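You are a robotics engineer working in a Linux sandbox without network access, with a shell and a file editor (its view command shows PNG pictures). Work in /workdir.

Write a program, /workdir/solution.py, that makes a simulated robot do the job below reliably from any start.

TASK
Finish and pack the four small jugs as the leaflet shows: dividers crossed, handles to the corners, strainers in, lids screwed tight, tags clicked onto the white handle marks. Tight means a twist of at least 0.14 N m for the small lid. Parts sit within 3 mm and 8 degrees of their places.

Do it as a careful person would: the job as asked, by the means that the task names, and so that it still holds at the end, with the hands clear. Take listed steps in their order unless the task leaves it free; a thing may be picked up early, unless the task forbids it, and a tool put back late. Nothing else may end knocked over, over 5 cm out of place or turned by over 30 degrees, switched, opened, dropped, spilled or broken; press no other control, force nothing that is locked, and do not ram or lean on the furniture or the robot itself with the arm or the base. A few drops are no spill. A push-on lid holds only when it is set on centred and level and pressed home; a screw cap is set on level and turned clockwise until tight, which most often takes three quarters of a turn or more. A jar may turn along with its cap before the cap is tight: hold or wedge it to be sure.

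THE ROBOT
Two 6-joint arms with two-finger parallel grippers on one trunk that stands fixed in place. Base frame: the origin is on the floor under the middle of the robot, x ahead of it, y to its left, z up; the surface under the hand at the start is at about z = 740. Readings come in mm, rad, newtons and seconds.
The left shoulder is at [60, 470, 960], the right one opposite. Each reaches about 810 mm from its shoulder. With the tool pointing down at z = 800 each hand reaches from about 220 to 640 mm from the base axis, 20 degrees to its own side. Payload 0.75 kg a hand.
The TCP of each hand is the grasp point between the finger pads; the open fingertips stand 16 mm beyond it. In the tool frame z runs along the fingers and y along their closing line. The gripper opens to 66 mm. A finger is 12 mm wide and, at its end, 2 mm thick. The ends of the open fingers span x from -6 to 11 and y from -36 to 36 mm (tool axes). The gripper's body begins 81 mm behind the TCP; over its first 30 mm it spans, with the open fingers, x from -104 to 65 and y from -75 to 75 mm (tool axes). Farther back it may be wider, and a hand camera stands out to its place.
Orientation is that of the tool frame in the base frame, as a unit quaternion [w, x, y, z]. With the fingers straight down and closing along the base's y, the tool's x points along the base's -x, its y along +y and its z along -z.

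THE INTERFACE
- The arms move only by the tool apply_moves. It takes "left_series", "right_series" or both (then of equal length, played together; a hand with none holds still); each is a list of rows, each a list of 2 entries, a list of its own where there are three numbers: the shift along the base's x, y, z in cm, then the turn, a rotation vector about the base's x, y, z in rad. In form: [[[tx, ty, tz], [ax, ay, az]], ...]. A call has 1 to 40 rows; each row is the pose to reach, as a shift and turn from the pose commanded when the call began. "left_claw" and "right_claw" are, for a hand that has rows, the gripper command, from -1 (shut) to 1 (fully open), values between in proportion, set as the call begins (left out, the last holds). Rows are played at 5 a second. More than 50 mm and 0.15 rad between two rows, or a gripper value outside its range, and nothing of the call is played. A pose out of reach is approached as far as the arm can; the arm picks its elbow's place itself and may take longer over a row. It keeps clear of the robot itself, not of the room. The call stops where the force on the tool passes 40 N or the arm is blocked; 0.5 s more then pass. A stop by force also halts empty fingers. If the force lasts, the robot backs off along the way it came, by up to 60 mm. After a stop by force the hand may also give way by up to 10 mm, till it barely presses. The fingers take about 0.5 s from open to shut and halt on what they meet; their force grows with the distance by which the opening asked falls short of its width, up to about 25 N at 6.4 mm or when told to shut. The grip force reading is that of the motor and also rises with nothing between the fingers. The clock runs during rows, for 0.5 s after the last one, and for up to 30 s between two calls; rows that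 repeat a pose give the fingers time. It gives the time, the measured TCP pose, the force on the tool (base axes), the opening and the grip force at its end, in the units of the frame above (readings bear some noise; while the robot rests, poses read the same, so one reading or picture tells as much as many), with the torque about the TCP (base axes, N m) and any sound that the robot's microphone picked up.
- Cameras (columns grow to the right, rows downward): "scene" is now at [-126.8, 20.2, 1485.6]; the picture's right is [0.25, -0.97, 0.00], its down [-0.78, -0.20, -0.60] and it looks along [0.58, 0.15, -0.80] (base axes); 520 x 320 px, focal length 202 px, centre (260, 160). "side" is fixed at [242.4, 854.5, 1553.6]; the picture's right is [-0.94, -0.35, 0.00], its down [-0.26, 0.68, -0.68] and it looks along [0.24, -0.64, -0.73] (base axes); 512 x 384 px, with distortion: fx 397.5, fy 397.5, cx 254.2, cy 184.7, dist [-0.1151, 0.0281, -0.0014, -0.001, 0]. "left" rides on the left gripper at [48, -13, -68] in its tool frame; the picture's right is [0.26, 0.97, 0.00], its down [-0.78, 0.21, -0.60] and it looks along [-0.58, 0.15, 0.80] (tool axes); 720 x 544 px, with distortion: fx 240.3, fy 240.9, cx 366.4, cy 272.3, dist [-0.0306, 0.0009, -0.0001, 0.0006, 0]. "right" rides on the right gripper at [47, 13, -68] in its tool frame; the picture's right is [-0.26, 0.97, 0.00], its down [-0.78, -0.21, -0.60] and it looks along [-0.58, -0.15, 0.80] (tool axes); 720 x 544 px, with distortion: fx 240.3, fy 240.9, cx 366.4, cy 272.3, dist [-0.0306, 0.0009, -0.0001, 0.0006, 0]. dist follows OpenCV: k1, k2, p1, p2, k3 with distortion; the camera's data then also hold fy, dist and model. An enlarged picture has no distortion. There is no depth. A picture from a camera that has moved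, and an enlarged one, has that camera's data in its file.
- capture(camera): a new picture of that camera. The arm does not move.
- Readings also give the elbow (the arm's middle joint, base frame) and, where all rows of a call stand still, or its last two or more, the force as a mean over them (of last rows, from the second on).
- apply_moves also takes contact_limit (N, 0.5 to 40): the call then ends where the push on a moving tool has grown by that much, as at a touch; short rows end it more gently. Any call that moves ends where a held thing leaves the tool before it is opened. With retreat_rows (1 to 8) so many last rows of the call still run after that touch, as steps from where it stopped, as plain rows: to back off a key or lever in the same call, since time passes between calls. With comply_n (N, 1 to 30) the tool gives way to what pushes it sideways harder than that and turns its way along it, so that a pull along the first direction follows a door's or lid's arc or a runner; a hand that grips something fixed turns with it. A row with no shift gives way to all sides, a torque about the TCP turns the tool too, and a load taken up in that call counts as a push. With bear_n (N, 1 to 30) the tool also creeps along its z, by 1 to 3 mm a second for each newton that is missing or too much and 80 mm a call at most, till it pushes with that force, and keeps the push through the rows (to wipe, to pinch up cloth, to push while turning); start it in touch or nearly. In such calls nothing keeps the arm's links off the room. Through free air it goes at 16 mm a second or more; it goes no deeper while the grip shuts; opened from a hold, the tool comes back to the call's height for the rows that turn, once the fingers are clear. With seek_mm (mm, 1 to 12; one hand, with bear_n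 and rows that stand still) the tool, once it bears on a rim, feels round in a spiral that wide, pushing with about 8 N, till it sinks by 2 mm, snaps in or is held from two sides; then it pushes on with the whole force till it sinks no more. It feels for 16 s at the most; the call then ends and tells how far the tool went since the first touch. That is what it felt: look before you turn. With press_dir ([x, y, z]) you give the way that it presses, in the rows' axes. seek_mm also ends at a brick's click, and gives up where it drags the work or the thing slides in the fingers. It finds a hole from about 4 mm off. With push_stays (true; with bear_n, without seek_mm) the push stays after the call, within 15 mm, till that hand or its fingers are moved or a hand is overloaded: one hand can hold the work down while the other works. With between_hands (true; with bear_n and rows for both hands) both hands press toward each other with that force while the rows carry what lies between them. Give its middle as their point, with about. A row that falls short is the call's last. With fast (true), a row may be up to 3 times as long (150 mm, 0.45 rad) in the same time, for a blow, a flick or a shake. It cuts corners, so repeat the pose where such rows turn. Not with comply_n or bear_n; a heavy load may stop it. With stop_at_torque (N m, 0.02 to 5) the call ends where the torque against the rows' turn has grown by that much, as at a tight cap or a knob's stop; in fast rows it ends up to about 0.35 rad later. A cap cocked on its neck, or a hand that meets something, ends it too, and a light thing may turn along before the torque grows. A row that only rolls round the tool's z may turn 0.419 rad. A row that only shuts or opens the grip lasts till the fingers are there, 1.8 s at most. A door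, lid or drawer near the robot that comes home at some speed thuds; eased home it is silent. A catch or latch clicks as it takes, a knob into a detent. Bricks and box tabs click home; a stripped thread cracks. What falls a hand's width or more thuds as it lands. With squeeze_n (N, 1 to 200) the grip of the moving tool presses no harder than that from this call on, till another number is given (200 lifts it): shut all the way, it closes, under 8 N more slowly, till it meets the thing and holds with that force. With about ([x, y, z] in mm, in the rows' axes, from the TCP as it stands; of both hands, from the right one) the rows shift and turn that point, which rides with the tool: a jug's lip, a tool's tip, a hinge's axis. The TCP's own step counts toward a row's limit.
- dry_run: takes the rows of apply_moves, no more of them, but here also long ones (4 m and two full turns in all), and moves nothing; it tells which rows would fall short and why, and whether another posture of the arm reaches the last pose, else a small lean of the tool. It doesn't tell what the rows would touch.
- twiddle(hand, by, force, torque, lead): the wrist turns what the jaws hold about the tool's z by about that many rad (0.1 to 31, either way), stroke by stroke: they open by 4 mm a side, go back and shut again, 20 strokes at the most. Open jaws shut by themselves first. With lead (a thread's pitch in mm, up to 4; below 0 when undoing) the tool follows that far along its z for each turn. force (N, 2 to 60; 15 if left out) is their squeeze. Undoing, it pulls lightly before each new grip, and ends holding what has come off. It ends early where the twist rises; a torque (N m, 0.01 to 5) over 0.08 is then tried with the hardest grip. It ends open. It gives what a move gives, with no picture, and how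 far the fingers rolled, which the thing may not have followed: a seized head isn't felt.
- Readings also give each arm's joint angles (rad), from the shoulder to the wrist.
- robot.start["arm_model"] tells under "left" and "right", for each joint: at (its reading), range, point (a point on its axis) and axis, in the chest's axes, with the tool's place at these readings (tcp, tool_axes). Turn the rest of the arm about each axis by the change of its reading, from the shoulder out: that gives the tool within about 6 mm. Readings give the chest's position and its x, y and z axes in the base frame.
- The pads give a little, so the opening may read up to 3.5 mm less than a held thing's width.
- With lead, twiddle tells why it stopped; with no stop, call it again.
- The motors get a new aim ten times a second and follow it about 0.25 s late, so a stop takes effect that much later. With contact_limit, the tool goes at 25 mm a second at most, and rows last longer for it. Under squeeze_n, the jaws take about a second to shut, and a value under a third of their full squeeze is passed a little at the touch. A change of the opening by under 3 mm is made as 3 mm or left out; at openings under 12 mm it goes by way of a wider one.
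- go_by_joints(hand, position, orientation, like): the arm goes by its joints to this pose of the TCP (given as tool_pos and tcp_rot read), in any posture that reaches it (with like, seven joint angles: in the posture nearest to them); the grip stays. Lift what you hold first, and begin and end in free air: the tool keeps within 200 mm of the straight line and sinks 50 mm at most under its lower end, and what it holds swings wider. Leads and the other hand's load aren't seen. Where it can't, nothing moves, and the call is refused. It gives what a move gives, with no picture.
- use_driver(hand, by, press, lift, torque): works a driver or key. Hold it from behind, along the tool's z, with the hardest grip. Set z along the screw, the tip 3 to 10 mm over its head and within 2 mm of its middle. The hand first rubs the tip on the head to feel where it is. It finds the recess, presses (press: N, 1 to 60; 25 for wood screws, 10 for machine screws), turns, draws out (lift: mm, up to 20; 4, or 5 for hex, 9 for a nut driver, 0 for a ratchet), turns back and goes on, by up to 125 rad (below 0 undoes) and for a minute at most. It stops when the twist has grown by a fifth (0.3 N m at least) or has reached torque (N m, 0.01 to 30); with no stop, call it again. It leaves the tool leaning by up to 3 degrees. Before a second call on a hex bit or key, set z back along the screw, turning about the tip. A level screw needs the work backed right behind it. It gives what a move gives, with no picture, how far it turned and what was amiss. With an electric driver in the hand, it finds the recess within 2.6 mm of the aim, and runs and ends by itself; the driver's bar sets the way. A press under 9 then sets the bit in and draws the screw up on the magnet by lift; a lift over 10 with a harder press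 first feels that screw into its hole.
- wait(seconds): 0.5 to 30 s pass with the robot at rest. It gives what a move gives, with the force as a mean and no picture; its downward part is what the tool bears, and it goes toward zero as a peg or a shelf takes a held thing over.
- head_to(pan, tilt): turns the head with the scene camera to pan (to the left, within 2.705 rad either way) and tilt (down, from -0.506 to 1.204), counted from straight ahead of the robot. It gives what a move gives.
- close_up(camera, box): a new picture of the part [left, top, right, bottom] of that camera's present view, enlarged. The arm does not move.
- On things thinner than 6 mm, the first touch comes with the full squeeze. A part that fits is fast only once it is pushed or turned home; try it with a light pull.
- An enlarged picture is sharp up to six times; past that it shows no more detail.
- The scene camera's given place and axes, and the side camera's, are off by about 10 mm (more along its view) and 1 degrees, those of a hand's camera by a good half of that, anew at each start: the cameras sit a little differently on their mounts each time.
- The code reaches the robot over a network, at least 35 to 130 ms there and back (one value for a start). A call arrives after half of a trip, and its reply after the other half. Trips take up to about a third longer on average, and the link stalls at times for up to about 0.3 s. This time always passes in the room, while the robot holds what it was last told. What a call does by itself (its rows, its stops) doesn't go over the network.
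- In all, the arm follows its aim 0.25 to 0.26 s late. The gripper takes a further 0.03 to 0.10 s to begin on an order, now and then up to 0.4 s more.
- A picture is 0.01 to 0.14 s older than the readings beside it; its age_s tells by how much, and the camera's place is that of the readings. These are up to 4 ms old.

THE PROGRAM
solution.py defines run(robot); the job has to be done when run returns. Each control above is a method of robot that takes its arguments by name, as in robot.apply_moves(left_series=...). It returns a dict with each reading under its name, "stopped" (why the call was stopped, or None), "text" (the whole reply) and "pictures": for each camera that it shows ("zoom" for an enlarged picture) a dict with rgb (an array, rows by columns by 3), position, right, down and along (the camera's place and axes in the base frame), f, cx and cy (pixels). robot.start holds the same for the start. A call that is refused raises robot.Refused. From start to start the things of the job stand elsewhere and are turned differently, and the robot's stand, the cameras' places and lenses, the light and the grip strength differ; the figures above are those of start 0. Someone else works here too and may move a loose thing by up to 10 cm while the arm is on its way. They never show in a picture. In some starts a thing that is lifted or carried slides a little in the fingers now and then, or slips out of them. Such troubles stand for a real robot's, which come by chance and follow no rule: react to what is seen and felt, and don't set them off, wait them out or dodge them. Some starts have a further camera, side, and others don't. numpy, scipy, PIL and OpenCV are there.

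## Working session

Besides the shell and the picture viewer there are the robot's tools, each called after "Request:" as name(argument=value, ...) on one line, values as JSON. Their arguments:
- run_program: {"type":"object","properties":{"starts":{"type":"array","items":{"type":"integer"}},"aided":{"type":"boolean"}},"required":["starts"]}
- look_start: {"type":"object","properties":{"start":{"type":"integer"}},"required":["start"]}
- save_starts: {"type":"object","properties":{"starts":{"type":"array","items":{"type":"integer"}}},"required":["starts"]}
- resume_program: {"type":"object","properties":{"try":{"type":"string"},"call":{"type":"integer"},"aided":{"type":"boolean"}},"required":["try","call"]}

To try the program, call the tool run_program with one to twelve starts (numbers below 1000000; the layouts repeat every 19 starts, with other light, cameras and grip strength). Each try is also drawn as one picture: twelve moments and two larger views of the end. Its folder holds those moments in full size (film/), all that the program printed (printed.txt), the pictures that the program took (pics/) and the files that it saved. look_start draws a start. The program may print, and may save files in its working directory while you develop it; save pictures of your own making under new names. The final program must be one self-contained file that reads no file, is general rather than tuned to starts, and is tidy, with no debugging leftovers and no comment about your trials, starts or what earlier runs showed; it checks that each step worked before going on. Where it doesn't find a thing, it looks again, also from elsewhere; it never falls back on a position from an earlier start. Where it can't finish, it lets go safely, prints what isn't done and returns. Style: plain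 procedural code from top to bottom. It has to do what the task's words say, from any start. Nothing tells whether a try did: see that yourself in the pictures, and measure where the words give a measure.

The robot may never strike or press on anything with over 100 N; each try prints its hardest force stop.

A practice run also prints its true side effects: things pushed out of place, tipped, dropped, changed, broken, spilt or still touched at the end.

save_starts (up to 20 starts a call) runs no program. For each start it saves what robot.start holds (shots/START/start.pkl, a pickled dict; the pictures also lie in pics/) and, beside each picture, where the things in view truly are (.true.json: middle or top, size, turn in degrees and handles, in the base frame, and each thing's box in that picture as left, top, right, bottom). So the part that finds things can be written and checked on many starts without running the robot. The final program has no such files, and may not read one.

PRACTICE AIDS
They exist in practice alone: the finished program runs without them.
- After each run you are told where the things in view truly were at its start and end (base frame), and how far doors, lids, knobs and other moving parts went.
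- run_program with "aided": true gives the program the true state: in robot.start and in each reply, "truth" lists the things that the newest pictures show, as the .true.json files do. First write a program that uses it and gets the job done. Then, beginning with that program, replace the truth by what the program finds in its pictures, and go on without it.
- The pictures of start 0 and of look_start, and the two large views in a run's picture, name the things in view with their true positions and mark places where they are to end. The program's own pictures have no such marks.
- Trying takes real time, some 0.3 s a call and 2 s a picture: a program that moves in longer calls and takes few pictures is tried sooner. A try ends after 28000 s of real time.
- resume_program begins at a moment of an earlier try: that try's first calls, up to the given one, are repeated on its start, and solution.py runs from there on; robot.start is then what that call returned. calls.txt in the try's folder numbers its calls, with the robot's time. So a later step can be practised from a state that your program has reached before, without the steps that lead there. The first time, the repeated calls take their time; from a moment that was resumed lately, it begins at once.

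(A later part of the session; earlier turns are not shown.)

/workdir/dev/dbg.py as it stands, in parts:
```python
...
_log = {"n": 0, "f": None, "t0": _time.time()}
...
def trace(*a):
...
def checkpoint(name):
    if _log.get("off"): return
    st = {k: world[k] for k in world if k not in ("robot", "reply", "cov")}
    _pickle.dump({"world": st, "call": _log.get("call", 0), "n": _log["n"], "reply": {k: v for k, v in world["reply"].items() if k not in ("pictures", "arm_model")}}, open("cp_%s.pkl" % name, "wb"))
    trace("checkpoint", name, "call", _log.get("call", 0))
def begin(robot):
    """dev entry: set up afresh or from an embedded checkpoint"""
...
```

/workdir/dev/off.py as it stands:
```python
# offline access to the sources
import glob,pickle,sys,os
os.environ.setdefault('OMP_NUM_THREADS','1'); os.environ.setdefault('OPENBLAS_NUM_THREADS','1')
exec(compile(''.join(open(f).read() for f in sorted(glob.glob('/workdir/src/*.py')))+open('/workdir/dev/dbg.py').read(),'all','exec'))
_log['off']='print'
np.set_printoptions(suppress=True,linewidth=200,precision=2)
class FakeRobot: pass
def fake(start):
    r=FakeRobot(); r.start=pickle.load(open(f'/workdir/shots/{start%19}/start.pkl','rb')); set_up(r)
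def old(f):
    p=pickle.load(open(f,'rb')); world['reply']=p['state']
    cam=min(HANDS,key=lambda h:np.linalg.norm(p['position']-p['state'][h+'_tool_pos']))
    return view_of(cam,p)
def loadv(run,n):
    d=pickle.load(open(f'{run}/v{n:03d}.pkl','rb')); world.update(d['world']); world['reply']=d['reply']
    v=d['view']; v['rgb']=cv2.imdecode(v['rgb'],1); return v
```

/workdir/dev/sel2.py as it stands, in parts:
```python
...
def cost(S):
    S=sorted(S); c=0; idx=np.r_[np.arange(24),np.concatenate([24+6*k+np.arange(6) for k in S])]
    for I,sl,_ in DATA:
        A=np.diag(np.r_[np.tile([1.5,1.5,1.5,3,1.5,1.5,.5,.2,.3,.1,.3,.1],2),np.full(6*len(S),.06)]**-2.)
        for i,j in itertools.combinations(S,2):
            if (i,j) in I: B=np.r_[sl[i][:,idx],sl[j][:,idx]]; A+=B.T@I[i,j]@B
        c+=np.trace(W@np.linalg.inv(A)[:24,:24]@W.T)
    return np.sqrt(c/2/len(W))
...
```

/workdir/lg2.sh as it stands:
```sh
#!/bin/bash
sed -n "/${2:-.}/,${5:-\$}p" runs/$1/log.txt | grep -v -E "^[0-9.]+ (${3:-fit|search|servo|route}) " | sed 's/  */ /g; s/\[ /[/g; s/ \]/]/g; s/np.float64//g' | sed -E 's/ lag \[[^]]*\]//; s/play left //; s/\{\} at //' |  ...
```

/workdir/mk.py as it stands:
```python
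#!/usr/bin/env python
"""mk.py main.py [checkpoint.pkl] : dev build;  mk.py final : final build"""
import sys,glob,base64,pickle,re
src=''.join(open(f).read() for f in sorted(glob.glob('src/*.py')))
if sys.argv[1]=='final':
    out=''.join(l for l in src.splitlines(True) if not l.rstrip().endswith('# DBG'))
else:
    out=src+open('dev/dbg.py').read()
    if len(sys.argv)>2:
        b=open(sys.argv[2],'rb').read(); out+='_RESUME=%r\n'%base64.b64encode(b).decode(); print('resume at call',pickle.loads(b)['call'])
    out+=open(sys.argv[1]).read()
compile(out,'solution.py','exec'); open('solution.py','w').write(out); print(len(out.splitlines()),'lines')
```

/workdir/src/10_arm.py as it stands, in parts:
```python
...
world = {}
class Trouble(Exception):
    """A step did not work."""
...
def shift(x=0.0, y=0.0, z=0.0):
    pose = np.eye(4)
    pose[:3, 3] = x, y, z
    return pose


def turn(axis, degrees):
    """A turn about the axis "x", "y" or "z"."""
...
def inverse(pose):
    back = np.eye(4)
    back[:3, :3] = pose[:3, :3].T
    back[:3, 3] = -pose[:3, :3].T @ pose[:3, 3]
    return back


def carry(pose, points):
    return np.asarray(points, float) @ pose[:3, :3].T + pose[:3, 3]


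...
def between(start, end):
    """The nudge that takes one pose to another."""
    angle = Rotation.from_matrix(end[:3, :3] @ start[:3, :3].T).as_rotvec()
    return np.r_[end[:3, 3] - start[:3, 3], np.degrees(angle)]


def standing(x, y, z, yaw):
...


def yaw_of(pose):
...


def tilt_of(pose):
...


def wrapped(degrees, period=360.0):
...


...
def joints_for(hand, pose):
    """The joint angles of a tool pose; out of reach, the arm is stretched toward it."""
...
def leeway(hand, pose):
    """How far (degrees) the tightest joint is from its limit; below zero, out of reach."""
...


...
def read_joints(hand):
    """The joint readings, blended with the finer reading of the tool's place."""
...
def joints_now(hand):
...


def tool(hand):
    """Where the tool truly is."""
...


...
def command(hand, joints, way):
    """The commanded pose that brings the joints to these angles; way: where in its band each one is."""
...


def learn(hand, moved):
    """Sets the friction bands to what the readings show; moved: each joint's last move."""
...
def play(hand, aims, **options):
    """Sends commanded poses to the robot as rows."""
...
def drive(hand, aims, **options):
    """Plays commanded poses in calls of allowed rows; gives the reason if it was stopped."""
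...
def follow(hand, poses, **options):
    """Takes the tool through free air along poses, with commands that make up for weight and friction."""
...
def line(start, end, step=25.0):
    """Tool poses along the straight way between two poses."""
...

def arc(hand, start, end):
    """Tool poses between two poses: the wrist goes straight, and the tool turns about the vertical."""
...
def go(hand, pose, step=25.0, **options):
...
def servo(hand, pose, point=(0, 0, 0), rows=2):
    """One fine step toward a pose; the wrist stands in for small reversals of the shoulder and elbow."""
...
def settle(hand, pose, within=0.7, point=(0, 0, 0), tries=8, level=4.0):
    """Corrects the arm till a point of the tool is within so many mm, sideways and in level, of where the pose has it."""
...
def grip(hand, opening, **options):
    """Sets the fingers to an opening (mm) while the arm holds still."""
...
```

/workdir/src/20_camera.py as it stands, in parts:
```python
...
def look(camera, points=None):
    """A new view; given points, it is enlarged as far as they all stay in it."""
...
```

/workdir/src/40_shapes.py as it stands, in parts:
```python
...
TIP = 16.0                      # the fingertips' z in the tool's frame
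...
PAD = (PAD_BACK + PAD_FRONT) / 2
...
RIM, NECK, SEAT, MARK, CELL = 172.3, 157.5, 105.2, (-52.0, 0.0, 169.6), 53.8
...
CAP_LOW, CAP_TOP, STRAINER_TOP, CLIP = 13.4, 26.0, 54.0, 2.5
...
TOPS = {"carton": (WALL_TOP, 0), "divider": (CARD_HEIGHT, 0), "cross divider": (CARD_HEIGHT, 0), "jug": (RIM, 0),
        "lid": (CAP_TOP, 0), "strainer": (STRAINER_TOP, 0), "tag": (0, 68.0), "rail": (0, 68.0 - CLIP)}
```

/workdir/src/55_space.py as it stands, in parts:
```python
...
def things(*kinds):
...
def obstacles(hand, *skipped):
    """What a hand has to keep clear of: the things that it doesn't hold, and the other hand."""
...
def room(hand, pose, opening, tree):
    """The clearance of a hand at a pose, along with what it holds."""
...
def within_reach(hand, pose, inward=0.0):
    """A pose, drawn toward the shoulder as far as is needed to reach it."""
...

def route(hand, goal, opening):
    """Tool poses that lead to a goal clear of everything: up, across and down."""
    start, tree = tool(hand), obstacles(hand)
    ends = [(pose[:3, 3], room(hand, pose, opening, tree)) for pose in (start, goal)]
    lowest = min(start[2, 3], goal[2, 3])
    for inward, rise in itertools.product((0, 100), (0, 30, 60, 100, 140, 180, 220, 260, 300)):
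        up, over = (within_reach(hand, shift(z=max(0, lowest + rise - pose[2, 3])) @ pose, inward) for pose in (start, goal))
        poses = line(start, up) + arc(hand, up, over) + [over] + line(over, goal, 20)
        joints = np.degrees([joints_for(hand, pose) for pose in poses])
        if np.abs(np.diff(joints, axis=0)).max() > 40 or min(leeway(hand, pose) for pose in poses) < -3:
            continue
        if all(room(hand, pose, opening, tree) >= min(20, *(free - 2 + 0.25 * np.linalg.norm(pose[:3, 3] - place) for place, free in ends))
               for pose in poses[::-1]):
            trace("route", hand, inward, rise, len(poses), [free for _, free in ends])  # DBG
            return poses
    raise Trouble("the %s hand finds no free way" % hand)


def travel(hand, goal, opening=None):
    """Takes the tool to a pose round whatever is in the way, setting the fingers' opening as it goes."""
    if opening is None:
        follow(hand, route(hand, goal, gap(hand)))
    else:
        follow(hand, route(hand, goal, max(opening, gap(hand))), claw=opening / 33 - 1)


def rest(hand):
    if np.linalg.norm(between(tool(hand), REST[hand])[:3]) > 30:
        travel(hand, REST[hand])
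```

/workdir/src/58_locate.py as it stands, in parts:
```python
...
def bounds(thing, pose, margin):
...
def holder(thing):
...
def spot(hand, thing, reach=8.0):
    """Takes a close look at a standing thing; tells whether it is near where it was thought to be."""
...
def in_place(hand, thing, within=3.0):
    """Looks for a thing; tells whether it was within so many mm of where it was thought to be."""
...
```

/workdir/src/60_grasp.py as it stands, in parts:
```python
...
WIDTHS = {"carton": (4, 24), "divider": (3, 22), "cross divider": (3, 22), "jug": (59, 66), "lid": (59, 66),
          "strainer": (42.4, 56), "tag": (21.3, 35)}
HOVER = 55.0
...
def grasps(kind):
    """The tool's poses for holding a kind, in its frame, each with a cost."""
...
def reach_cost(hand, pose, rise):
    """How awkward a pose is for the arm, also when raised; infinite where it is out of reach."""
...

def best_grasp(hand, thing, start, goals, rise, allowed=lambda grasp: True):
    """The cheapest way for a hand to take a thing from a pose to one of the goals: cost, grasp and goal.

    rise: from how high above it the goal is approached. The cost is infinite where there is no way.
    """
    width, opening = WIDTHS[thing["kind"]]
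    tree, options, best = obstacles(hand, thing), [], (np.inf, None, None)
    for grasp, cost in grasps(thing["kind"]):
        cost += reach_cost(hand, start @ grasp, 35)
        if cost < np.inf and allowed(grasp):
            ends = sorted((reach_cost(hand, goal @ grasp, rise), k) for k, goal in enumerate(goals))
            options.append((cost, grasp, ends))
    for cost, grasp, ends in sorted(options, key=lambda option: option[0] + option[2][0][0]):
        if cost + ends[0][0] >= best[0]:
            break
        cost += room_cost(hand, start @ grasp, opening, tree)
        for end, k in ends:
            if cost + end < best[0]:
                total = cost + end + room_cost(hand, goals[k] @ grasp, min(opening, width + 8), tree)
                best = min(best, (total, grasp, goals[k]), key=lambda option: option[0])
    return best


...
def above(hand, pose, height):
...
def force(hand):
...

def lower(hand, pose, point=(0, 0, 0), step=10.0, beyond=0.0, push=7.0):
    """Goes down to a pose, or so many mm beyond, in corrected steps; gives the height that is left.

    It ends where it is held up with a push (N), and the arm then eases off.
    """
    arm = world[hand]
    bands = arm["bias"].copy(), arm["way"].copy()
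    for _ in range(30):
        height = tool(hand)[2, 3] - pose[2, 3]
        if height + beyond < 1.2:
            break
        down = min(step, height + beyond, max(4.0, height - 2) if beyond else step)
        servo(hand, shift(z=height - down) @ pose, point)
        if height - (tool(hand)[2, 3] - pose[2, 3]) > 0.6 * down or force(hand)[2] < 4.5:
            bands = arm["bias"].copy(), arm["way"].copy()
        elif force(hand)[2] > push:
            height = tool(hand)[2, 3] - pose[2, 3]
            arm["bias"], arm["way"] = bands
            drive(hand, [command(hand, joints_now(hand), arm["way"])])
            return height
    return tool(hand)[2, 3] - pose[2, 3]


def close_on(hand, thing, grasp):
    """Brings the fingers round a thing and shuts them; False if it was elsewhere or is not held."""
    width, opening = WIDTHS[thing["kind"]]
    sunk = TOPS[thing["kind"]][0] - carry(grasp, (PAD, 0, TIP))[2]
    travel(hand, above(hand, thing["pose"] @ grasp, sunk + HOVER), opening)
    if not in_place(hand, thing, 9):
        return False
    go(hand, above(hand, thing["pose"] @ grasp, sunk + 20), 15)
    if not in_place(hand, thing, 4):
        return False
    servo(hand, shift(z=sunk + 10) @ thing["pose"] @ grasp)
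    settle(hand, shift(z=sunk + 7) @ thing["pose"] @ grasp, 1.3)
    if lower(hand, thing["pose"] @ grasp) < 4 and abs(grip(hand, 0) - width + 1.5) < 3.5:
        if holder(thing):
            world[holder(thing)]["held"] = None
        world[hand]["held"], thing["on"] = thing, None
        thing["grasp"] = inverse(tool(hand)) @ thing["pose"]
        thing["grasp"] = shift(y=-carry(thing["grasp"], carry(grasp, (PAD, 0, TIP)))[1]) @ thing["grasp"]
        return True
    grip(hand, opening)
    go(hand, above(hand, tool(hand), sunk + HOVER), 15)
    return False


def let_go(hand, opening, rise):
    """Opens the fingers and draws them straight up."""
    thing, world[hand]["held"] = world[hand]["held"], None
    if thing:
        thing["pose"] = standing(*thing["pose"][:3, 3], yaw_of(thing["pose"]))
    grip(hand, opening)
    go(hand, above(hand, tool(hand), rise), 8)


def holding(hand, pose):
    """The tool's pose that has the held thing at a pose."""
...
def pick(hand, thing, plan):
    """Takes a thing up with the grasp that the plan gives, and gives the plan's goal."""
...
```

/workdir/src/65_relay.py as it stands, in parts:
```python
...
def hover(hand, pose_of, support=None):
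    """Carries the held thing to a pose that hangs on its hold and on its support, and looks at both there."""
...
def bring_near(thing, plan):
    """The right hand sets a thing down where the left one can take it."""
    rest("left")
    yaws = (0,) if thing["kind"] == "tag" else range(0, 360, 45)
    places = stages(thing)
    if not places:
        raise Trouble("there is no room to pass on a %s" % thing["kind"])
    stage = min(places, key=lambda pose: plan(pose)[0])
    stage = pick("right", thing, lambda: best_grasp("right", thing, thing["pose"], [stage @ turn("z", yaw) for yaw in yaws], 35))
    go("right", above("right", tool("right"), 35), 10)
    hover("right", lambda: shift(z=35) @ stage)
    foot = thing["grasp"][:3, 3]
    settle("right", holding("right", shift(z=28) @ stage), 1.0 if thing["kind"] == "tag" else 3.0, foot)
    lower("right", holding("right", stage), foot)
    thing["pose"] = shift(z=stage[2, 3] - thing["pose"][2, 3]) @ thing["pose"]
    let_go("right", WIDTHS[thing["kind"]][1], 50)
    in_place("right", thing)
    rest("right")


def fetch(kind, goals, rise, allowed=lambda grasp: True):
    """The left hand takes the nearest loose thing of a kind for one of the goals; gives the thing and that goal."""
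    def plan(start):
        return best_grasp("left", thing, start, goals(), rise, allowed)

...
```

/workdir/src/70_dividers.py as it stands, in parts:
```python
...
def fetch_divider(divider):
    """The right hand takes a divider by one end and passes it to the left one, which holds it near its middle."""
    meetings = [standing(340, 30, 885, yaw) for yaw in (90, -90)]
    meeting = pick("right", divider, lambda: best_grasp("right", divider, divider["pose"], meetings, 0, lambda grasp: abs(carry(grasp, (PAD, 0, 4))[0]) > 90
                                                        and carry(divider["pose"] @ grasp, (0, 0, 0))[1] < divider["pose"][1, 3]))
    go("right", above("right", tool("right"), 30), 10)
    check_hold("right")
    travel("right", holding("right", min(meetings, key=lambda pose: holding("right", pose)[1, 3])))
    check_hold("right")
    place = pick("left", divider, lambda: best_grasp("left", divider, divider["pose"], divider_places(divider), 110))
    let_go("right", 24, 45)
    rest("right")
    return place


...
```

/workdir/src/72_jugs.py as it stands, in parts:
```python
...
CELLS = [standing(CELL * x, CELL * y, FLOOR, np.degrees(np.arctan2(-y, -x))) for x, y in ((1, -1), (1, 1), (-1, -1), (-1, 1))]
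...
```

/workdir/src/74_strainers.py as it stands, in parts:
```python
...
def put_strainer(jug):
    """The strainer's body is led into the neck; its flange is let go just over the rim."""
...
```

Request:
resume_program(try="024_start0", call=411)

```text
start 0: the program ran to its end; ended at 578 s after 40 calls; force stops 0; side effects: none; picture: runs/025_start0/film.png
truly, at the start (base frame, mm): display carton middle [489.0, 194.0, 790.0], turned -90.0 degrees; card divider middle [535.0, -90.0, 785.0], turned -90.0 degrees; card divider middle [618.0, -72.0, 785.0], turned -99.0 degrees; small jug middle [383.0, 412.0, 826.0], turned -2.0 degrees; tea strainer middle [404.0, 26.0, 767.0], turned -86.0 degrees; small jug middle [353.0, 533.0, 826.0], turned -5.0 degrees; tea strainer middle [407.0, -57.0, 767.0], turned -103.0 degrees; small jug middle [566.0, 418.0, 826.0], turned 19.0 degrees; tea strainer middle [412.0, -131.0, 767.0], turned -92.0 degrees; small jug middle [632.0, 583.0, 826.0], turned -9.0 degrees; tea strainer middle [515.0, -258.0, 767.0], turned -88.0 degrees; small lid middle [311.0, 36.0, 756.0], turned 38.0 degrees; clip tag middle [460.0, -14.0, 780.0], turned -90.0 degrees; small lid middle [311.0, -52.0, 756.0], turned 32.0 degrees; clip tag middle [460.0, -68.0, 780.0], turned -90.0 degrees; small lid middle [312.0, -141.0, 756.0], turned 43.0 degrees
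truly, at the end (base frame, mm): display carton middle [490.0, 195.0, 790.0], turned -92.0 degrees; card divider middle [491.0, 194.0, 789.0], turned -92.0 degrees; card divider middle [491.0, 195.0, 789.0], turned -2.0 degrees; small jug middle [553.0, 121.0, 830.0], turned 134.0 degrees; tea strainer middle [540.0, 137.0, 876.0], turned -160.0 degrees; small jug middle [419.0, 132.0, 830.0], turned 43.0 degrees; tea strainer middle [539.0, 244.0, 876.0], turned -169.0 degrees; small jug middle [553.0, 260.0, 830.0], turned -131.0 degrees; tea strainer middle [412.0, -131.0, 767.0], turned -92.0 degrees; small jug middle [424.0, 266.0, 830.0], turned -47.0 degrees; tea strainer middle [515.0, -258.0, 767.0], turned -88.0 degrees; small lid middle [311.0, 36.0, 756.0], turned 38.0 degrees; clip tag middle [460.0, -14.0, 780.0], turned -90.0 degrees; small lid middle [547.0, 246.0, 921.0], turned -167.0 degrees; clip tag middle [460.0, -68.0, 780.0], turned -90.0 degrees; small lid middle [312.0, -141.0, 756.0], turned 43.0 degrees
-52.6 cmd -52.0 Mz 0.00 Fz 13.7 [  2.6   0.4 161.2] 
37.8 cmd 38.0 Mz 0.02 Fz 8.5 [  1.1  -0.8 160.3] 
124.2 cmd 128.0 Mz 0.58 Fz 8.3 [  1.    0.4 158.2] 
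125.9 cmd 130.6 Mz 0.72 Fz 15.2 [  0.9   0.4 158.1] 
127.6 cmd 133.1 Mz 0.84 Fz 11.6 [  0.9   0.6 158. ] 
130.2 cmd 135.6 Mz 0.81 Fz 9.8 [  1.    0.7 158.1] 
137.4 cmd 138.1 Mz 0.04 Fz 10.5 [  0.9   0.8 158.1] 
139.2 cmd 140.6 Mz 0.16 Fz 14.8 [  1.1   0.5 158. ] 
140.7 cmd 143.1 Mz 0.33 Fz 8.6 [  1.    0.5 157.9] 
142.1 cmd 145.6 Mz 0.48 Fz 12.8 [  1.1   0.5 157.9] 
143.7 cmd 148.1 Mz 0.62 Fz 11.1 [  1.    0.5 157.9] 
jug [ 1.8  1.1 -0.   0.   0.  -7.5]
145.8 cmd 150.6 Mz 0.66 Fz 10.6 [ -0.6  -0.5 157.9] 
148.5 cmd 153.1 Mz 0.60 Fz 12.9 [ -0.6  -0.4 157.8] 
152.2 cmd 155.6 Mz 0.44 Fz 11.8 [ -0.6  -0.5 157.5] 
157.2 cmd 158.1 Mz 0.04 Fz 12.9 [ -0.6  -0.7 157.5] 
jug [ 0.1  0.1  0.   0.   0.  -5.6]
159.7 cmd 160.6 Mz 0.06 Fz 14.9 [ -0.3  -1.3 157.6] 
161.7 cmd 163.1 Mz 0.10 Fz 11.0 [ -0.3  -1.4 157.6] 
163.2 cmd 165.6 Mz 0.30 Fz 9.7 [ -0.3  -1.4 157.5] 
164.7 cmd 168.1 Mz 0.43 Fz 8.3 [ -0.6  -1.  157.5] 
jug [ 0.1 -0.7  0.1  0.   0.   0.2]
165.1 cmd 165.6 Mz -0.02 Fz 11.5 [ -0.7  -0.4 157.4] 
163.4 cmd 163.1 Mz -0.14 Fz 13.4 [ -0.   -1.2 157.5] 
161.5 cmd 160.6 Mz -0.17 Fz 8.4 [ -0.3  -1.7 157.5] 
159.0 cmd 158.1 Mz -0.20 Fz 7.4 [ -0.4  -2.8 157.5] 
156.7 cmd 155.6 Mz -0.19 Fz 8.2 [ -0.7  -3.4 157.5] 
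153.9 cmd 153.1 Mz -0.24 Fz 8.3 [ -0.7  -3.5 157.4] 
151.8 cmd 150.6 Mz -0.26 Fz 10.9 [ -0.5  -3.6 157.5] 
149.4 cmd 148.1 Mz -0.25 Fz 11.0 [ -0.5  -3.6 157.5] 
147.0 cmd 145.6 Mz -0.25 Fz 11.6 [ -0.2  -3.6 157.4] 
143.2 cmd 143.1 Mz -0.06 Fz 7.9 [ -0.3  -3.7 157.6]
```

```bash
cd /workdir && cat > dev/e12.py <<'E'
def packed():
    c=things('carton')[0]
    return [min(things('jug'),key=lambda j:np.linalg.norm((j['pose']-c['pose']@cell)[:3,3])) for cell in CELLS]
def tr(name,near):
    T=[t for t in _log['truth'] if t['name']==name] if isinstance(_log['truth'],list) else [t for t in _log['truth']['things'] if t['name']==name]
    if not T: return None
    t=min(T,key=lambda t:np.linalg.norm(np.array(t['centre'][:2])-near)); return [t[k] for k in t if k not in ('name','box','size')]
def run(robot):
    begin(robot); h='left'
    jug=packed()[1]; lid=world[h]['held']
    def roll(n,step,see=True):
        A=world[h]['aim']; play(h,[A@turn('z',step*(k+1)) for k in range(n)])
        out='%.1f Mz %.2f Fz %.1f'%(np.degrees(read_joints(h)[5])+144,world['reply']['left_moment'][2],force(h)[2]),(lid['pose']-jug['pose'])[:3,3].round(1),[l for l in world['reply']['text'].split('\n') if not l.startswith(("t:", "left", "right", "chest", "head"))] or ''
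        if see: look(h,bounds(lid,lid['pose'],10)); out+=(tr('small jug',(552,262)),tr('small lid',(540,247)))
        print(*out)
    play(h,[shift(-1.5,0.5,-1)@world[h]['aim']]*2)
    for k in range(7):
        roll(3,10,k%3==0)
    for k in range(22):
        roll(2,2.5,k%2==0)
    let_go(h,66,45); spot(h,jug); spot(h,lid)
E
python mk.py dev/e12.py runs/024_start0/cp_lidon.pkl
```

```text
resume at call 411
1691 lines
```

Request:
resume_program(try="024_start0", call=411, aided=true)

```text
start 0: the program ran to its end; ended at 581 s after 48 calls; force stops 0; side effects: none; picture: runs/026_start0/film.png
truly, at the start (base frame, mm): display carton middle [489.0, 194.0, 790.0], turned -90.0 degrees; card divider middle [535.0, -90.0, 785.0], turned -90.0 degrees; card divider middle [618.0, -72.0, 785.0], turned -99.0 degrees; small jug middle [383.0, 412.0, 826.0], turned -2.0 degrees; tea strainer middle [404.0, 26.0, 767.0], turned -86.0 degrees; small jug middle [353.0, 533.0, 826.0], turned -5.0 degrees; tea strainer middle [407.0, -57.0, 767.0], turned -103.0 degrees; small jug middle [566.0, 418.0, 826.0], turned 19.0 degrees; tea strainer middle [412.0, -131.0, 767.0], turned -92.0 degrees; small jug middle [632.0, 583.0, 826.0], turned -9.0 degrees; tea strainer middle [515.0, -258.0, 767.0], turned -88.0 degrees; small lid middle [311.0, 36.0, 756.0], turned 38.0 degrees; clip tag middle [460.0, -14.0, 780.0], turned -90.0 degrees; small lid middle [311.0, -52.0, 756.0], turned 32.0 degrees; clip tag middle [460.0, -68.0, 780.0], turned -90.0 degrees; small lid middle [312.0, -141.0, 756.0], turned 43.0 degrees
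truly, at the end (base frame, mm): display carton middle [489.0, 195.0, 790.0], turned -92.0 degrees; card divider middle [490.0, 193.0, 789.0], turned -92.0 degrees; card divider middle [491.0, 194.0, 789.0], turned -2.0 degrees; small jug middle [553.0, 120.0, 830.0], turned 134.0 degrees; tea strainer middle [540.0, 136.0, 876.0], turned -159.0 degrees; small jug middle [419.0, 130.0, 830.0], turned 44.0 degrees; small jug middle [555.0, 259.0, 830.0], turned -150.0 degrees; tea strainer middle [412.0, -131.0, 767.0], turned -92.0 degrees; small jug middle [423.0, 265.0, 830.0], turned -47.0 degrees; tea strainer middle [515.0, -258.0, 767.0], turned -88.0 degrees; small lid middle [311.0, 36.0, 756.0], turned 38.0 degrees; clip tag middle [460.0, -14.0, 780.0], turned -90.0 degrees; small lid middle [545.0, 247.0, 921.0], turned 165.0 degrees; clip tag middle [460.0, -68.0, 780.0], turned -90.0 degrees; small lid middle [312.0, -141.0, 756.0], turned 43.0 degrees; clip tag middle [460.0, -122.0, 780.0], turned -90.0 degrees
 5.7 [  1.8   0.7 161.2]  [[555.0, 262.0, 830.0], -137.0, 0, [744.0, 916.0]] [[533.0, 248.0, 923.0], 0.0, 0, [907.0, 939.0]]
152.0 Mz 0.03 Fz 3.8 [1.700e+00 1.000e-01 1.608e+02] 
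182.2 Mz 0.03 Fz 2.5 [  0.4  -0.4 160.5] 
211.6 Mz 0.02 Fz 3.5 [-5.000e-01 -1.000e-01  1.603e+02]  [[554.0, 261.0, 830.0], -139.0, 0, [744.0, 917.0]] [[538.0, 255.0, 922.0], -90.0, 1, [906.0, 938.0]]
216.9 Mz 0.06 Fz 4.6 [ -1.   -0.2 160.3]  [[554.0, 260.0, 830.0], -139.0, 1, [744.0, 917.0]] [[538.0, 255.0, 922.0], -95.0, 1, [906.0, 938.0]]
221.7 Mz 0.04 Fz 3.9 [ -1.   -0.4 160.3] 
226.7 Mz 0.07 Fz 4.5 [ -1.2  -0.6 160.2]  [[554.0, 260.0, 830.0], -139.0, 1, [744.0, 917.0]] [[539.0, 254.0, 922.0], -105.0, 1, [905.0, 938.0]]
231.4 Mz 0.03 Fz 8.4 [ -1.2  -0.6 160.2] 
236.4 Mz -0.02 Fz 7.6 [ -1.2  -0.5 160.1]  [[554.0, 260.0, 830.0], -139.0, 1, [744.0, 917.0]] [[540.0, 254.0, 922.0], -115.0, 1, [905.0, 938.0]]
241.3 Mz 0.05 Fz 5.6 [ -1.3  -0.3 160.1] 
246.3 Mz 0.06 Fz 3.6 [ -1.3  -0.3 160.1]  [[554.0, 260.0, 830.0], -139.0, 1, [744.0, 917.0]] [[541.0, 254.0, 922.0], -125.0, 1, [905.0, 938.0]]
251.3 Mz 0.05 Fz 3.8 [-1.100e+00 -1.000e-01  1.599e+02] 
256.2 Mz 0.03 Fz 8.7 [ -0.9   0.2 159.6]  [[554.0, 260.0, 830.0], -139.0, 1, [744.0, 917.0]] [[543.0, 253.0, 922.0], -135.0, 1, [905.0, 938.0]]
261.5 Mz 0.05 Fz 2.9 [ -0.5   0.4 159.6] 
266.5 Mz 0.07 Fz 2.3 [ -0.4   0.4 159.4]  [[554.0, 260.0, 830.0], -139.0, 1, [744.0, 917.0]] [[544.0, 252.0, 921.0], -145.0, 1, [905.0, 938.0]]
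271.3 Mz 0.05 Fz 5.8 [ -0.4   0.4 159.4] 
276.2 Mz 0.04 Fz 3.3 [ -0.2   0.3 159.1]  [[554.0, 260.0, 830.0], -139.0, 0, [744.0, 917.0]] [[545.0, 251.0, 921.0], -155.0, 1, [905.0, 937.0]]
280.8 Mz 0.09 Fz 1.5 [ -0.3   0.3 159. ] 
285.5 Mz 0.07 Fz 10.1 [-5.000e-01  1.000e-01  1.589e+02]  [[554.0, 260.0, 830.0], -140.0, 0, [744.0, 916.0]] [[545.0, 249.0, 921.0], -164.0, 0, [905.0, 937.0]]
290.1 Mz 0.19 Fz 7.0 [-5.000e-01  1.000e-01  1.589e+02] 
296.1 Mz 0.00 Fz 7.6 [ -0.5   0.  158.8]  [[553.0, 260.0, 830.0], -140.0, 0, [744.0, 916.0]] [[545.0, 248.0, 921.0], -175.0, 0, [905.0, 937.0]]
299.7 Mz 0.21 Fz 9.7 [-4.000e-01 -1.000e-01  1.585e+02] 
303.2 Mz 0.46 Fz 8.8 [-4.000e-01 -1.000e-01  1.584e+02]  [[553.0, 260.0, 830.0], -140.0, 0, [744.0, 916.0]] [[545.0, 247.0, 921.0], 178.0, 0, [905.0, 937.0]]
308.2 Mz 0.55 Fz 5.3 [ -0.6   1.1 158.4] 
312.8 Mz 0.55 Fz 11.3 [  1.    1.4 158.4]  [[556.0, 260.0, 830.0], -147.0, 0, [744.0, 916.0]] [[546.0, 247.0, 921.0], 169.0, 0, [905.0, 937.0]]
315.4 Mz 0.64 Fz 7.2 [  0.5   1.9 158.4]
```

```bash
cd /workdir
python - <<'E'
p='/workdir/src/60_grasp.py'; s=open(p).read()
s=s.replace('''def best_grasp(hand, thing, start, goals, rise, allowed=lambda grasp: True):''','''def best_grasp(hand, thing, start, goals, rise, extra=lambda grasp: 0):''')
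s=s.replace('''    rise: from how high above it the goal is approached. The cost is infinite where there is no way.
''','''    rise: from how high above it the goal is approached; extra: a grasp's further cost.
    The cost is infinite where there is no way.
''')
s=s.replace('''        cost += reach_cost(hand, start @ grasp, 35)
        if cost < np.inf and allowed(grasp):
''','''        cost += reach_cost(hand, start @ grasp, 35) + extra(grasp)
        if cost < np.inf:
''')
a=s.index("def lower("); b=s.index("def close_on(")
s=s[:a]+'''def held_up(hand):
    """Whether the tool stays where it is under a light push downward."""
    start, joints = tool(hand)[2, 3], joints_now(hand)
    for _ in range(3):
        if force(hand)[2] > 8:
            break
        play(hand, [shift(z=-3) @ world[hand]["aim"]] * 2)
        if start - tool(hand)[2, 3] > 1.5:
            learn(hand, joints_now(hand) - joints)
            return False
    return True


def lower(hand, pose, point=(0, 0, 0), step=10.0, beyond=0.0):
    """Goes down to a pose, or so many mm beyond, in corrected steps; gives the height that is left.

    Where it is held up, the arm eases off and stays.
    """
    arm = world[hand]
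    for _ in range(30):
        height, bands = tool(hand)[2, 3] - pose[2, 3], (arm["bias"].copy(), arm["way"].copy())
        if height + beyond < 1.5:
            break
        down = min(step, height + beyond, max(4.0, height - 1) if beyond else step)
        down = height + beyond if height + beyond - down < 3 else down
        servo(hand, shift(z=height - down) @ pose, point)
        if height - (tool(hand)[2, 3] - pose[2, 3]) < 0.3 * down and down > 3 and held_up(hand):
            height = tool(hand)[2, 3] - pose[2, 3]
            arm["bias"], arm["way"] = bands
            drive(hand, [command(hand, joints_now(hand), arm["way"])])
            return height
        if down < 3:
            break
    return tool(hand)[2, 3] - pose[2, 3]


'''+s[b:]
s=s.replace('''    grip(hand, opening)
    go(hand, above(hand, tool(hand), rise), 8)
''','''    if grip(hand, opening) < opening - 3:
        go(hand, shift(z=6) @ tool(hand))
        grip(hand, opening)
    go(hand, above(hand, tool(hand), rise), 8)
''')
open(p,'w').write(s)
p='/workdir/src/65_relay.py'; s=open(p).read()
s=s.replace("allowed=lambda grasp: True","extra=lambda grasp: 0").replace("rise, allowed)","rise, extra)")
open(p,'w').write(s)
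p='/workdir/src/70_dividers.py'; s=open(p).read()
a=s.index("    meeting = pick("); b=s.index('    go("right", above')
s=s[:a]+'''
    def by_near_end(grasp):
        pads = carry(grasp, (PAD, 0, 4))
        return 0 if abs(pads[0]) > 90 and carry(divider["pose"], pads)[1] < divider["pose"][1, 3] else np.inf

    pick("right", divider, lambda: best_grasp("right", divider, divider["pose"], meetings, 0, by_near_end))
'''+s[b:]
open(p,'w').write(s)
E
cat > src/76_lids.py <<'E'


# ---------------------------------------------------------------- lids

THREAD_START, THREAD_TURN = 163.0, 296.0    # the lid's height as its thread takes, and the turn from there
TIGHT = 0.25                                # N m over the twist of the free thread


def wrist(hand):
    return np.degrees(read_joints(hand)[5])


def roll(degrees, step, **options):
    """Turns the left tool clockwise about its own axis."""
    aim, count = world["left"]["aim"], int(np.ceil(degrees / step))
    return play("left", [aim @ turn("z", degrees * k / count) for k in range(1, count + 1)], **options)


def twist_felt():
    return world["reply"]["left_moment"][2]


def set_lid_on(jug):
    """Sets a lid level into a jug's mouth, turned so that its lever will end over the handle."""
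    def posed(z):
        return jug["pose"] @ standing(0, 0, z, THREAD_TURN)

    def upright_and_wound_back(grasp):
        wound = np.degrees(joints_for("left", posed(THREAD_START) @ grasp)[5])
        return np.inf if tilt_of(grasp) > 1 else max(0, wound + 130) / 120

    lid, _ = fetch("lid", lambda: [posed(THREAD_START + 8)], 20, upright_and_wound_back)
    for _ in range(4):
        hover("left", lambda: posed(RIM + 18), jug)
        foot = lid["grasp"][:3, 3]
        settle("left", holding("left", posed(RIM + 7)), 0.8, foot)
        left = lower("left", holding("left", posed(THREAD_START)), foot, 6, 5)
        trace("LEFT", float(left), between(posed(THREAD_START), lid["pose"]))  # DBG
        if left < 4:
            return lid
        go("left", above("left", tool("left"), 10), 5)
    raise Trouble("a lid does not go into its jug")


def regrip(lid):
    """Takes a lid that sits on its jug anew, upright and with the wrist wound back."""
    let_go("left", 66, 24)
    poses = [lid["pose"] @ grasp for grasp, _ in grasps("lid") if tilt_of(grasp) < 1]
    pose = min(poses, key=lambda pose: wrapped(np.degrees(joints_for("left", pose)[5]) - 15))
    follow("left", arc("left", tool("left"), above("left", pose, 22)))
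    settle("left", shift(z=17) @ pose, 1.0)
    lower("left", pose)
    if not shut_on("left", lid, inverse(lid["pose"]) @ pose):
        raise Trouble("a lid is not in the hand")


def tighten(lid):
    """Screws the held lid down under a light push till the twist stays high."""
    turned_by, free, firm = 0.0, [], 0
    sits_true = np.hypot(*lid["grasp"][:2, 3]) < 2 and tilt_of(lid["grasp"]) < 2
    pushing = False
    for _ in range(70):
        if wrist("left") > 165 or not sits_true:
            regrip(lid)
            sits_true, pushing = True, False
        if not pushing:
            play("left", [shift(z=-4) @ world["left"]["aim"]])
            pushing = True
        before, ahead = wrist("left"), THREAD_TURN - 25 - turned_by
        if ahead > 4:
            pushing = not roll(min(60, ahead, 168 - before), 8, stop_at_torque=0.35)
            free.append(twist_felt())
        else:
            roll(2.0 if twist_felt() > np.median(free) + 0.1 else 4.0, 2.0)
        turned_by += wrist("left") - before
        trace("TURN", float(turned_by), "twist", float(twist_felt()), "Fz", float(force("left")[2]), lid["pose"][:3, 3])  # DBG
        firm = firm + 1 if twist_felt() > np.median(free) + TIGHT else 0
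        if firm == 2:
            play("left", [world["left"]["aim"] @ turn("z", -2.5)])
            return
    raise Trouble("a lid does not get tight")


def screw_lid(jug):
    lid = set_lid_on(jug)
    tighten(lid)
    let_go("left", 66, 55)
    lid["on"] = jug
    spot("left", jug)
    lid["pose"] = standing(*carry(jug["pose"], (0, 0, THREAD_START - 3)), yaw_of(lid["pose"]))
    spot("left", lid)
    trace("RESULT", between(jug["pose"], lid["pose"]), "jug", jug["pose"][:3, 3], float(yaw_of(jug["pose"])))  # DBG
E
python - <<'E'
p='/workdir/src/60_grasp.py'; s=open(p).read()
a=s.index("def close_on("); b=s.index("def let_go(")
s=s[:a]+'''def shut_on(hand, thing, grasp):
    """Shuts the fingers; tells whether they hold the thing."""
    if abs(grip(hand, 0) - WIDTHS[thing["kind"]][0] + 1.5) > 3.5:
        return False
    if holder(thing):
        world[holder(thing)]["held"] = None
    world[hand]["held"], thing["on"] = thing, None
    held = inverse(tool(hand)) @ thing["pose"]
    thing["grasp"] = shift(y=-carry(held @ grasp, (PAD, 0, TIP))[1]) @ held
    return True


def close_on(hand, thing, grasp):
    """Brings the fingers round a thing and shuts them; False if it was elsewhere or is not held."""
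    opening = WIDTHS[thing["kind"]][1]
    sunk = TOPS[thing["kind"]][0] - carry(grasp, (PAD, 0, TIP))[2]
    travel(hand, above(hand, thing["pose"] @ grasp, sunk + HOVER), opening)
    if not in_place(hand, thing, 9):
        return False
    go(hand, above(hand, thing["pose"] @ grasp, sunk + 20), 15)
    if not in_place(hand, thing, 4):
        return False
    servo(hand, shift(z=sunk + 10) @ thing["pose"] @ grasp)
    settle(hand, shift(z=sunk + 7) @ thing["pose"] @ grasp, 1.3)
    if lower(hand, thing["pose"] @ grasp) < 4 and shut_on(hand, thing, grasp):
        return True
    grip(hand, opening)
    go(hand, above(hand, tool(hand), sunk + HOVER), 15)
    return False


'''+s[b:]
open(p,'w').write(s)
E
cat > dev/e13.py <<'E'
def packed():
    c=things('carton')[0]
    return [min(things('jug'),key=lambda j:np.linalg.norm((j['pose']-c['pose']@cell)[:3,3])) for cell in CELLS]
def run(robot):
    begin(robot)
    try:
        for k in (2,3): put_strainer(packed()[k])
        checkpoint('str')
        for k in (1,2,3,0):
            screw_lid(packed()[k]); checkpoint('lid%d'%k)
    except Trouble as e: print('TROUBLE',e)
E
python mk.py dev/e13.py runs/022_start0/cp_str1.pkl
```

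```text
resume at call 369
1800 lines
```

Request:
resume_program(try="022_start0", call=369)

```text
start 0: the program ran to its end; ended at 549 s after 33 calls; force stops 0; side effects: fin strainer is still touched; picture: runs/027_start0/film.png
truly, at the start (base frame, mm): display carton middle [489.0, 194.0, 790.0], turned -90.0 degrees; card divider middle [535.0, -90.0, 785.0], turned -90.0 degrees; card divider middle [618.0, -72.0, 785.0], turned -99.0 degrees; small jug middle [383.0, 412.0, 826.0], turned -2.0 degrees; tea strainer middle [404.0, 26.0, 767.0], turned -86.0 degrees; small jug middle [353.0, 533.0, 826.0], turned -5.0 degrees; tea strainer middle [407.0, -57.0, 767.0], turned -103.0 degrees; small jug middle [566.0, 418.0, 826.0], turned 19.0 degrees; tea strainer middle [412.0, -131.0, 767.0], turned -92.0 degrees; small jug middle [632.0, 583.0, 826.0], turned -9.0 degrees; tea strainer middle [515.0, -258.0, 767.0], turned -88.0 degrees; small lid middle [311.0, 36.0, 756.0], turned 38.0 degrees; clip tag middle [460.0, -14.0, 780.0], turned -90.0 degrees; small lid middle [311.0, -52.0, 756.0], turned 32.0 degrees; clip tag middle [460.0, -68.0, 780.0], turned -90.0 degrees; small lid middle [312.0, -141.0, 756.0], turned 43.0 degrees
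truly, at the end (base frame, mm): display carton middle [485.0, 194.0, 790.0], turned -90.0 degrees; card divider middle [486.0, 192.0, 789.0], turned -90.0 degrees; card divider middle [486.0, 193.0, 789.0], turned 0.0 degrees; small jug middle [551.0, 121.0, 830.0], turned 136.0 degrees; tea strainer middle [537.0, 136.0, 876.0], turned -158.0 degrees; small jug middle [416.0, 127.0, 830.0], turned 45.0 degrees; tea strainer middle [537.0, 247.0, 876.0], turned -173.0 degrees; small jug middle [552.0, 262.0, 830.0], turned -135.0 degrees; tea strainer middle [369.0, 2.0, 803.0], turned -47.0 degrees; small jug middle [416.0, 262.0, 830.0], turned -45.0 degrees; tea strainer middle [515.0, -258.0, 767.0], turned -88.0 degrees; small lid middle [293.0, 95.0, 756.0], turned 40.0 degrees; clip tag middle [460.0, -14.0, 780.0], turned -90.0 degrees; small lid middle [311.0, -52.0, 756.0], turned 32.0 degrees; clip tag middle [460.0, -68.0, 780.0], turned -90.0 degrees; small lid middle [312.0, -141.0, 756.0], turned 43.0 degrees
TROUBLE the left hand finds no free way
```

```bash
cd /workdir && ./lg2.sh 027_start0 . 'fit|search|servo|route|play|view|match|hold|found' 110 | awk '/TURN/{printf "%s:%s/%s ", $3,$5,$7; next}{print}'
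```

```text
493.9 PLAN strainer [408. -134. 740.] 8.52
498.5 PICK right strainer 0.41 [3.42 0. 64.] lean 0.00 yaw 180.00
534.7 PICK left strainer 0.29 [-3.42 0. 64.] lean 0.00 yaw -0.00
```

```bash
cd /workdir && ./lg2.sh 027_start0 'PICK left' 'fit|search|servo|view' 150; cat > dev/t2.py <<'E'
exec(open('/workdir/dev/off.py').read())
n=int(sorted(glob.glob('runs/027_start0/v*.pkl'))[-1][-7:-4]); v=loadv('runs/027_start0',n)
s=min(things('strainer'),key=lambda t:abs(t['pose'][1,3])); c=things('carton')[0]
jug=min(things('jug'),key=lambda j:np.linalg.norm((j['pose']-c['pose']@CELLS[2])[:3,3]))
cost,g,goal=best_grasp('left',s,s['pose'],[jug['pose']@standing(0,0,SEAT+33,y) for y in range(0,360,30)],35)
print(cost,np.degrees(joints_for('left',s['pose']@g)),np.degrees(joints_for('left',goal@g)))
E
python dev/t2.py
```

```text
534.7 PICK left strainer 0.29 [-3.42 0. 64.] lean 0.00 yaw -0.00
534.7 route left 0 60 26 [30.0, (19.164852613701367)]
541.0 27 {'left_claw': 0.696969696969697} at [362.08 -0.27 869.49] F [-0.2, 0.6, 3.0] M [0.13, 0.21, 0.01] gap 55.90 0.10 
541.0 match strainer [363.79 1.35 740.93] 45.02 0.02 by [-0.96 0.62 1.51 -0.02 0.01 -0.05] found 1.00 1.00
542.5 4 [360.74 -0.13 830.71] F [-0.8, 0.6, 2.9] M [0.12, 0.18, 0.03] gap 55.90 0.10 
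542.5 match strainer [364.1 1.39 741.96] 45.00 0.02 by [0.31 0.04 1.03 -0.02 0. -0.02] found 0.95 0.95
543.8 3 [360.94 -0.81 821.63] F [-4.0, 4.0, 1.6] M [0.05, 0.09, 0.05] gap 55.90 0.00 
545.0 3 [361.53 -1.46 811.96] F [1.1, -2.0, 2.2] M [0.12, 0.16, 0.0] gap 55.90 0.00 
546.0 2 [361.06 -0.83 807.32] F [1.2, -0.8, 2.8] M [0.12, 0.14, -0.03] gap 55.90 0.10 
547.5 4 {'left_claw': (-1.0)} at [360.99 -0.56 806.86] F [-4.3, 7.5, 3.4] M [-0.14, -0.25, 0.03] gap 40.90 24.50 
549.1 5 [362.68 -2.83 842.67] F [1.3, -1.5, -5.2] M [-0.21, -0.08, 0.02] gap 40.90 25.30 
0.22718469246915785 [-57.39  52.24  55.61  -0.    72.15  77.59] [-42.18  29.45  68.8   -0.    81.75  63.92]
```

```bash
cd /workdir && python - <<'E'
p='/workdir/src/55_space.py'; s=open(p).read()
a=s.index("def route("); b=s.index("def travel(")
s=s[:a]+'''def route(hand, goal, opening):
    """Tool poses that lead to a goal up, across and down, with 20 mm of room or else as much as there is."""
    start, tree = tool(hand), obstacles(hand)
    ends = [(pose[:3, 3], room(hand, pose, opening, tree)) for pose in (start, goal)]
    lowest, best, most = min(start[2, 3], goal[2, 3]), None, 3.0
    for inward, rise in itertools.product((0, 100), (0, 30, 60, 100, 140, 180, 220, 260, 300)):
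        up, over = (within_reach(hand, shift(z=max(0, lowest + rise - pose[2, 3])) @ pose, inward) for pose in (start, goal))
        poses = line(start, up) + arc(hand, up, over) + [over] + line(over, goal, 20)
        joints = np.degrees([joints_for(hand, pose) for pose in poses])
        if np.abs(np.diff(joints, axis=0)).max() > 40 or min(leeway(hand, pose) for pose in poses) < -3:
            continue
        least = 20.0
        for pose in poses[::-1]:
            free = room(hand, pose, opening, tree)
            if free < min(at_end - 2 + 0.25 * np.linalg.norm(pose[:3, 3] - place) for place, at_end in ends):
                least = min(least, free)
            if least <= most:
                break
        if least > most:
            best, most = poses, least + 1
        if most > 20:
            break
    if best is None:
        raise Trouble("the %s hand finds no free way" % hand)
    trace("route", hand, len(best), float(most), [float(free) for _, free in ends])  # DBG
    return best


'''+s[b:]
open(p,'w').write(s)
E
python mk.py dev/e13.py runs/022_start0/cp_str1.pkl
cat > lt.sh <<'E'
#!/bin/bash
./lg2.sh $1 "${2:-.}" 'fit|search|servo|route|play|view|match|hold|found' ${3:-130} | awk '/TURN/{printf "%d:%s/%d ", $3,$5,$7; next}{print}'
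E
chmod +x lt.sh
```

```text
resume at call 369
1810 lines
```

Request:
resume_program(try="022_start0", call=369)

```text
start 0: the program ran to its end; ended at 1059 s after 405 calls; force stops 0; side effects: none; picture: runs/028_start0/film.png
truly, at the start (base frame, mm): display carton middle [489.0, 194.0, 790.0], turned -90.0 degrees; card divider middle [535.0, -90.0, 785.0], turned -90.0 degrees; card divider middle [618.0, -72.0, 785.0], turned -99.0 degrees; small jug middle [383.0, 412.0, 826.0], turned -2.0 degrees; tea strainer middle [404.0, 26.0, 767.0], turned -86.0 degrees; small jug middle [353.0, 533.0, 826.0], turned -5.0 degrees; tea strainer middle [407.0, -57.0, 767.0], turned -103.0 degrees; small jug middle [566.0, 418.0, 826.0], turned 19.0 degrees; tea strainer middle [412.0, -131.0, 767.0], turned -92.0 degrees; small jug middle [632.0, 583.0, 826.0], turned -9.0 degrees; tea strainer middle [515.0, -258.0, 767.0], turned -88.0 degrees; small lid middle [311.0, 36.0, 756.0], turned 38.0 degrees; clip tag middle [460.0, -14.0, 780.0], turned -90.0 degrees; small lid middle [311.0, -52.0, 756.0], turned 32.0 degrees; clip tag middle [460.0, -68.0, 780.0], turned -90.0 degrees; small lid middle [312.0, -141.0, 756.0], turned 43.0 degrees
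truly, at the end (base frame, mm): display carton middle [485.0, 193.0, 790.0], turned -90.0 degrees; card divider middle [486.0, 192.0, 789.0], turned -90.0 degrees; card divider middle [486.0, 191.0, 789.0], turned 2.0 degrees; small jug middle [551.0, 121.0, 830.0], turned 135.0 degrees; tea strainer middle [537.0, 136.0, 876.0], turned -158.0 degrees; small jug middle [420.0, 132.0, 830.0], turned 35.0 degrees; tea strainer middle [531.0, 244.0, 876.0], turned 174.0 degrees; small jug middle [549.0, 255.0, 830.0], turned -148.0 degrees; small jug middle [416.0, 254.0, 830.0], turned -66.0 degrees; tea strainer middle [425.0, 234.0, 876.0], turned -66.0 degrees; small lid middle [429.0, 147.0, 920.0], turned -22.0 degrees; clip tag middle [460.0, -14.0, 780.0], turned -90.0 degrees; small lid middle [538.0, 241.0, 920.0], turned 147.0 degrees; clip tag middle [460.0, -68.0, 780.0], turned -90.0 degrees; small lid middle [429.0, 240.0, 920.0], turned -130.0 degrees; clip tag middle [460.0, -122.0, 780.0], turned -90.0 degrees
TROUBLE the left hand could not take a lid
```

```bash
cd /workdir && ./lt.sh 028_start0
```

```text
493.9 PLAN strainer [408. -134. 740.] 8.52
498.6 PICK right strainer 0.41 [3.42 0. 64.] lean 0.00 yaw 180.00
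532.5 PICK left strainer 0.29 [-3.42 0. 64.] lean 0.00 yaw -0.00
561.5 LEFT 0.11 [0.16 -0.29 0.11 -0.05 -0.11 -0.14]
565.1 RESULT [0.23 0.03 -0.67 0. 0. 0.02]
565.1 PLAN strainer [510. -262. 740.] inf
570.2 PICK right strainer 0.32 [1.71 -2.97 64.] lean 0.00 yaw 120.00
603.3 PICK left strainer 0.86 [1.71 -2.97 64.] lean 0.00 yaw 120.00
631.4 LEFT -0.20 [-1.3 0.24 -0.21 -0.18 -0.12 0.14]
635.0 RESULT [1.49 0.28 -0.86 0. 0. 0.03]
635.0 checkpoint str call 464
635.0 PLAN lid [314. -50. 740.] 2.62
635.0 PICK left lid 2.62 [0. -0. 33.4] lean 0.00 yaw -0.00
665.7 LEFT 0.50 [0.43 -0.12 0.52 -0.39 -0.42 0.55]
59:0.02/0 120:0.04/0 180:0.04/0 240:0.02/-3 270:0.04/-4 274:0.03/-5 278:0.05/-3 282:0.05/-1 286:0.01/-3 291:0.03/0 294:0.01/-4 298:0.04/-2 302:0.04/0 306:0.02/0 310:0.06/-2 314:0.04/-4 318:-0.01/0 322:0.03/0 326:0.09/-3 330:-0.01/10 334:-0.01/12 338:0.03/11 342:0.06/11 345:0.07/10 349:0.10/11 353:0.20/7 355:0.17/7 357:0.20/8 358:0.25/5 361:0.23/6 363:0.27/8 365:0.22/2 366:0.29/3 368:0.27/2 371:0.26/10 372:0.31/6 374:0.36/3 743.4 RESULT [-7.48 -2.29 160.52 0. 0. -77.24] jug [537.3 245.03 746.43] -135.88
743.4 checkpoint lid1 call 546
743.4 PLAN lid [314. 40. 740.] inf
748.6 PICK right lid 2.85 [-0.1 -0.12 33.86] lean 16.00 yaw -130.00
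753.9 PICK right lid 2.70 [-0.15 0. 33.86] lean 16.00 yaw 180.00
782.6 PICK left lid 0.90 [-0. 0. 33.4] lean 0.00 yaw 180.00
810.0 LEFT 0.48 [0.43 0.37 0.59 -0.19 -0.27 0.17]
59:0.05/4 119:0.04/9 179:0.07/3 189:0.04/10 249:0.04/12 271:-0.01/8 274:0.00/12 278:0.02/6 283:0.03/8 287:0.02/6 291:0.03/8 295:0.05/6 299:-0.02/7 303:0.01/7 307:-0.01/7 311:0.01/7 315:0.02/5 319:0.05/8 323:0.06/2 327:0.00/6 331:0.01/6 335:0.02/7 339:-0.01/4 343:0.06/3 347:0.07/10 351:0.17/4 353:0.16/4 354:0.26/3 356:0.19/3 358:0.23/4 360:0.28/4 362:0.25/5 364:0.30/4 366:0.30/3 872.5 RESULT [-0.45 0.68 159.57 0. 0. -57.62] jug [434.65 142.43 746.86] 35.09
872.5 checkpoint lid2 call 640
872.5 PLAN lid [314. -138. 740.] inf
877.6 PICK right lid 0.00 [-0. 0. 33.4] lean 0.00 yaw 180.00
911.5 PICK left lid 0.24 [0. -0. 33.4] lean 0.00 yaw -0.00
948.2 LEFT -0.33 [0.14 -0.26 -0.22 -0.1 -0.22 0.01]
59:-0.02/11 120:-0.02/7 181:0.01/3 240:0.03/3 270:0.04/5 274:0.07/5 278:0.02/5 282:0.08/5 286:0.07/4 290:0.06/4 294:0.06/5 298:0.03/4 302:0.07/4 305:0.06/4 310:0.03/4 313:0.07/5 318:0.02/4 321:0.04/8 325:0.09/7 329:0.04/5 334:-0.02/7 337:0.00/7 341:0.06/7 345:0.07/12 349:0.14/6 351:0.09/5 354:0.12/11 356:0.20/7 358:0.21/7 360:0.23/11 362:0.20/7 364:0.29/10 366:0.22/9 368:0.24/10 370:0.25/9 372:0.23/9 374:0.20/10 376:0.21/11 378:0.24/11 380:0.33/10 382:0.32/8 1025.2 RESULT [-7.34 -11.44 159.46 0. 0. -84.62] jug [430.33 245.63 746.52] -45.98
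1025.2 checkpoint lid3 call 753
1025.2 PLAN lid [312. -276. 740.] inf
1029.5 PICK right lid 0.00 [-0. 0. 33.4] lean 0.00 yaw 180.00
```

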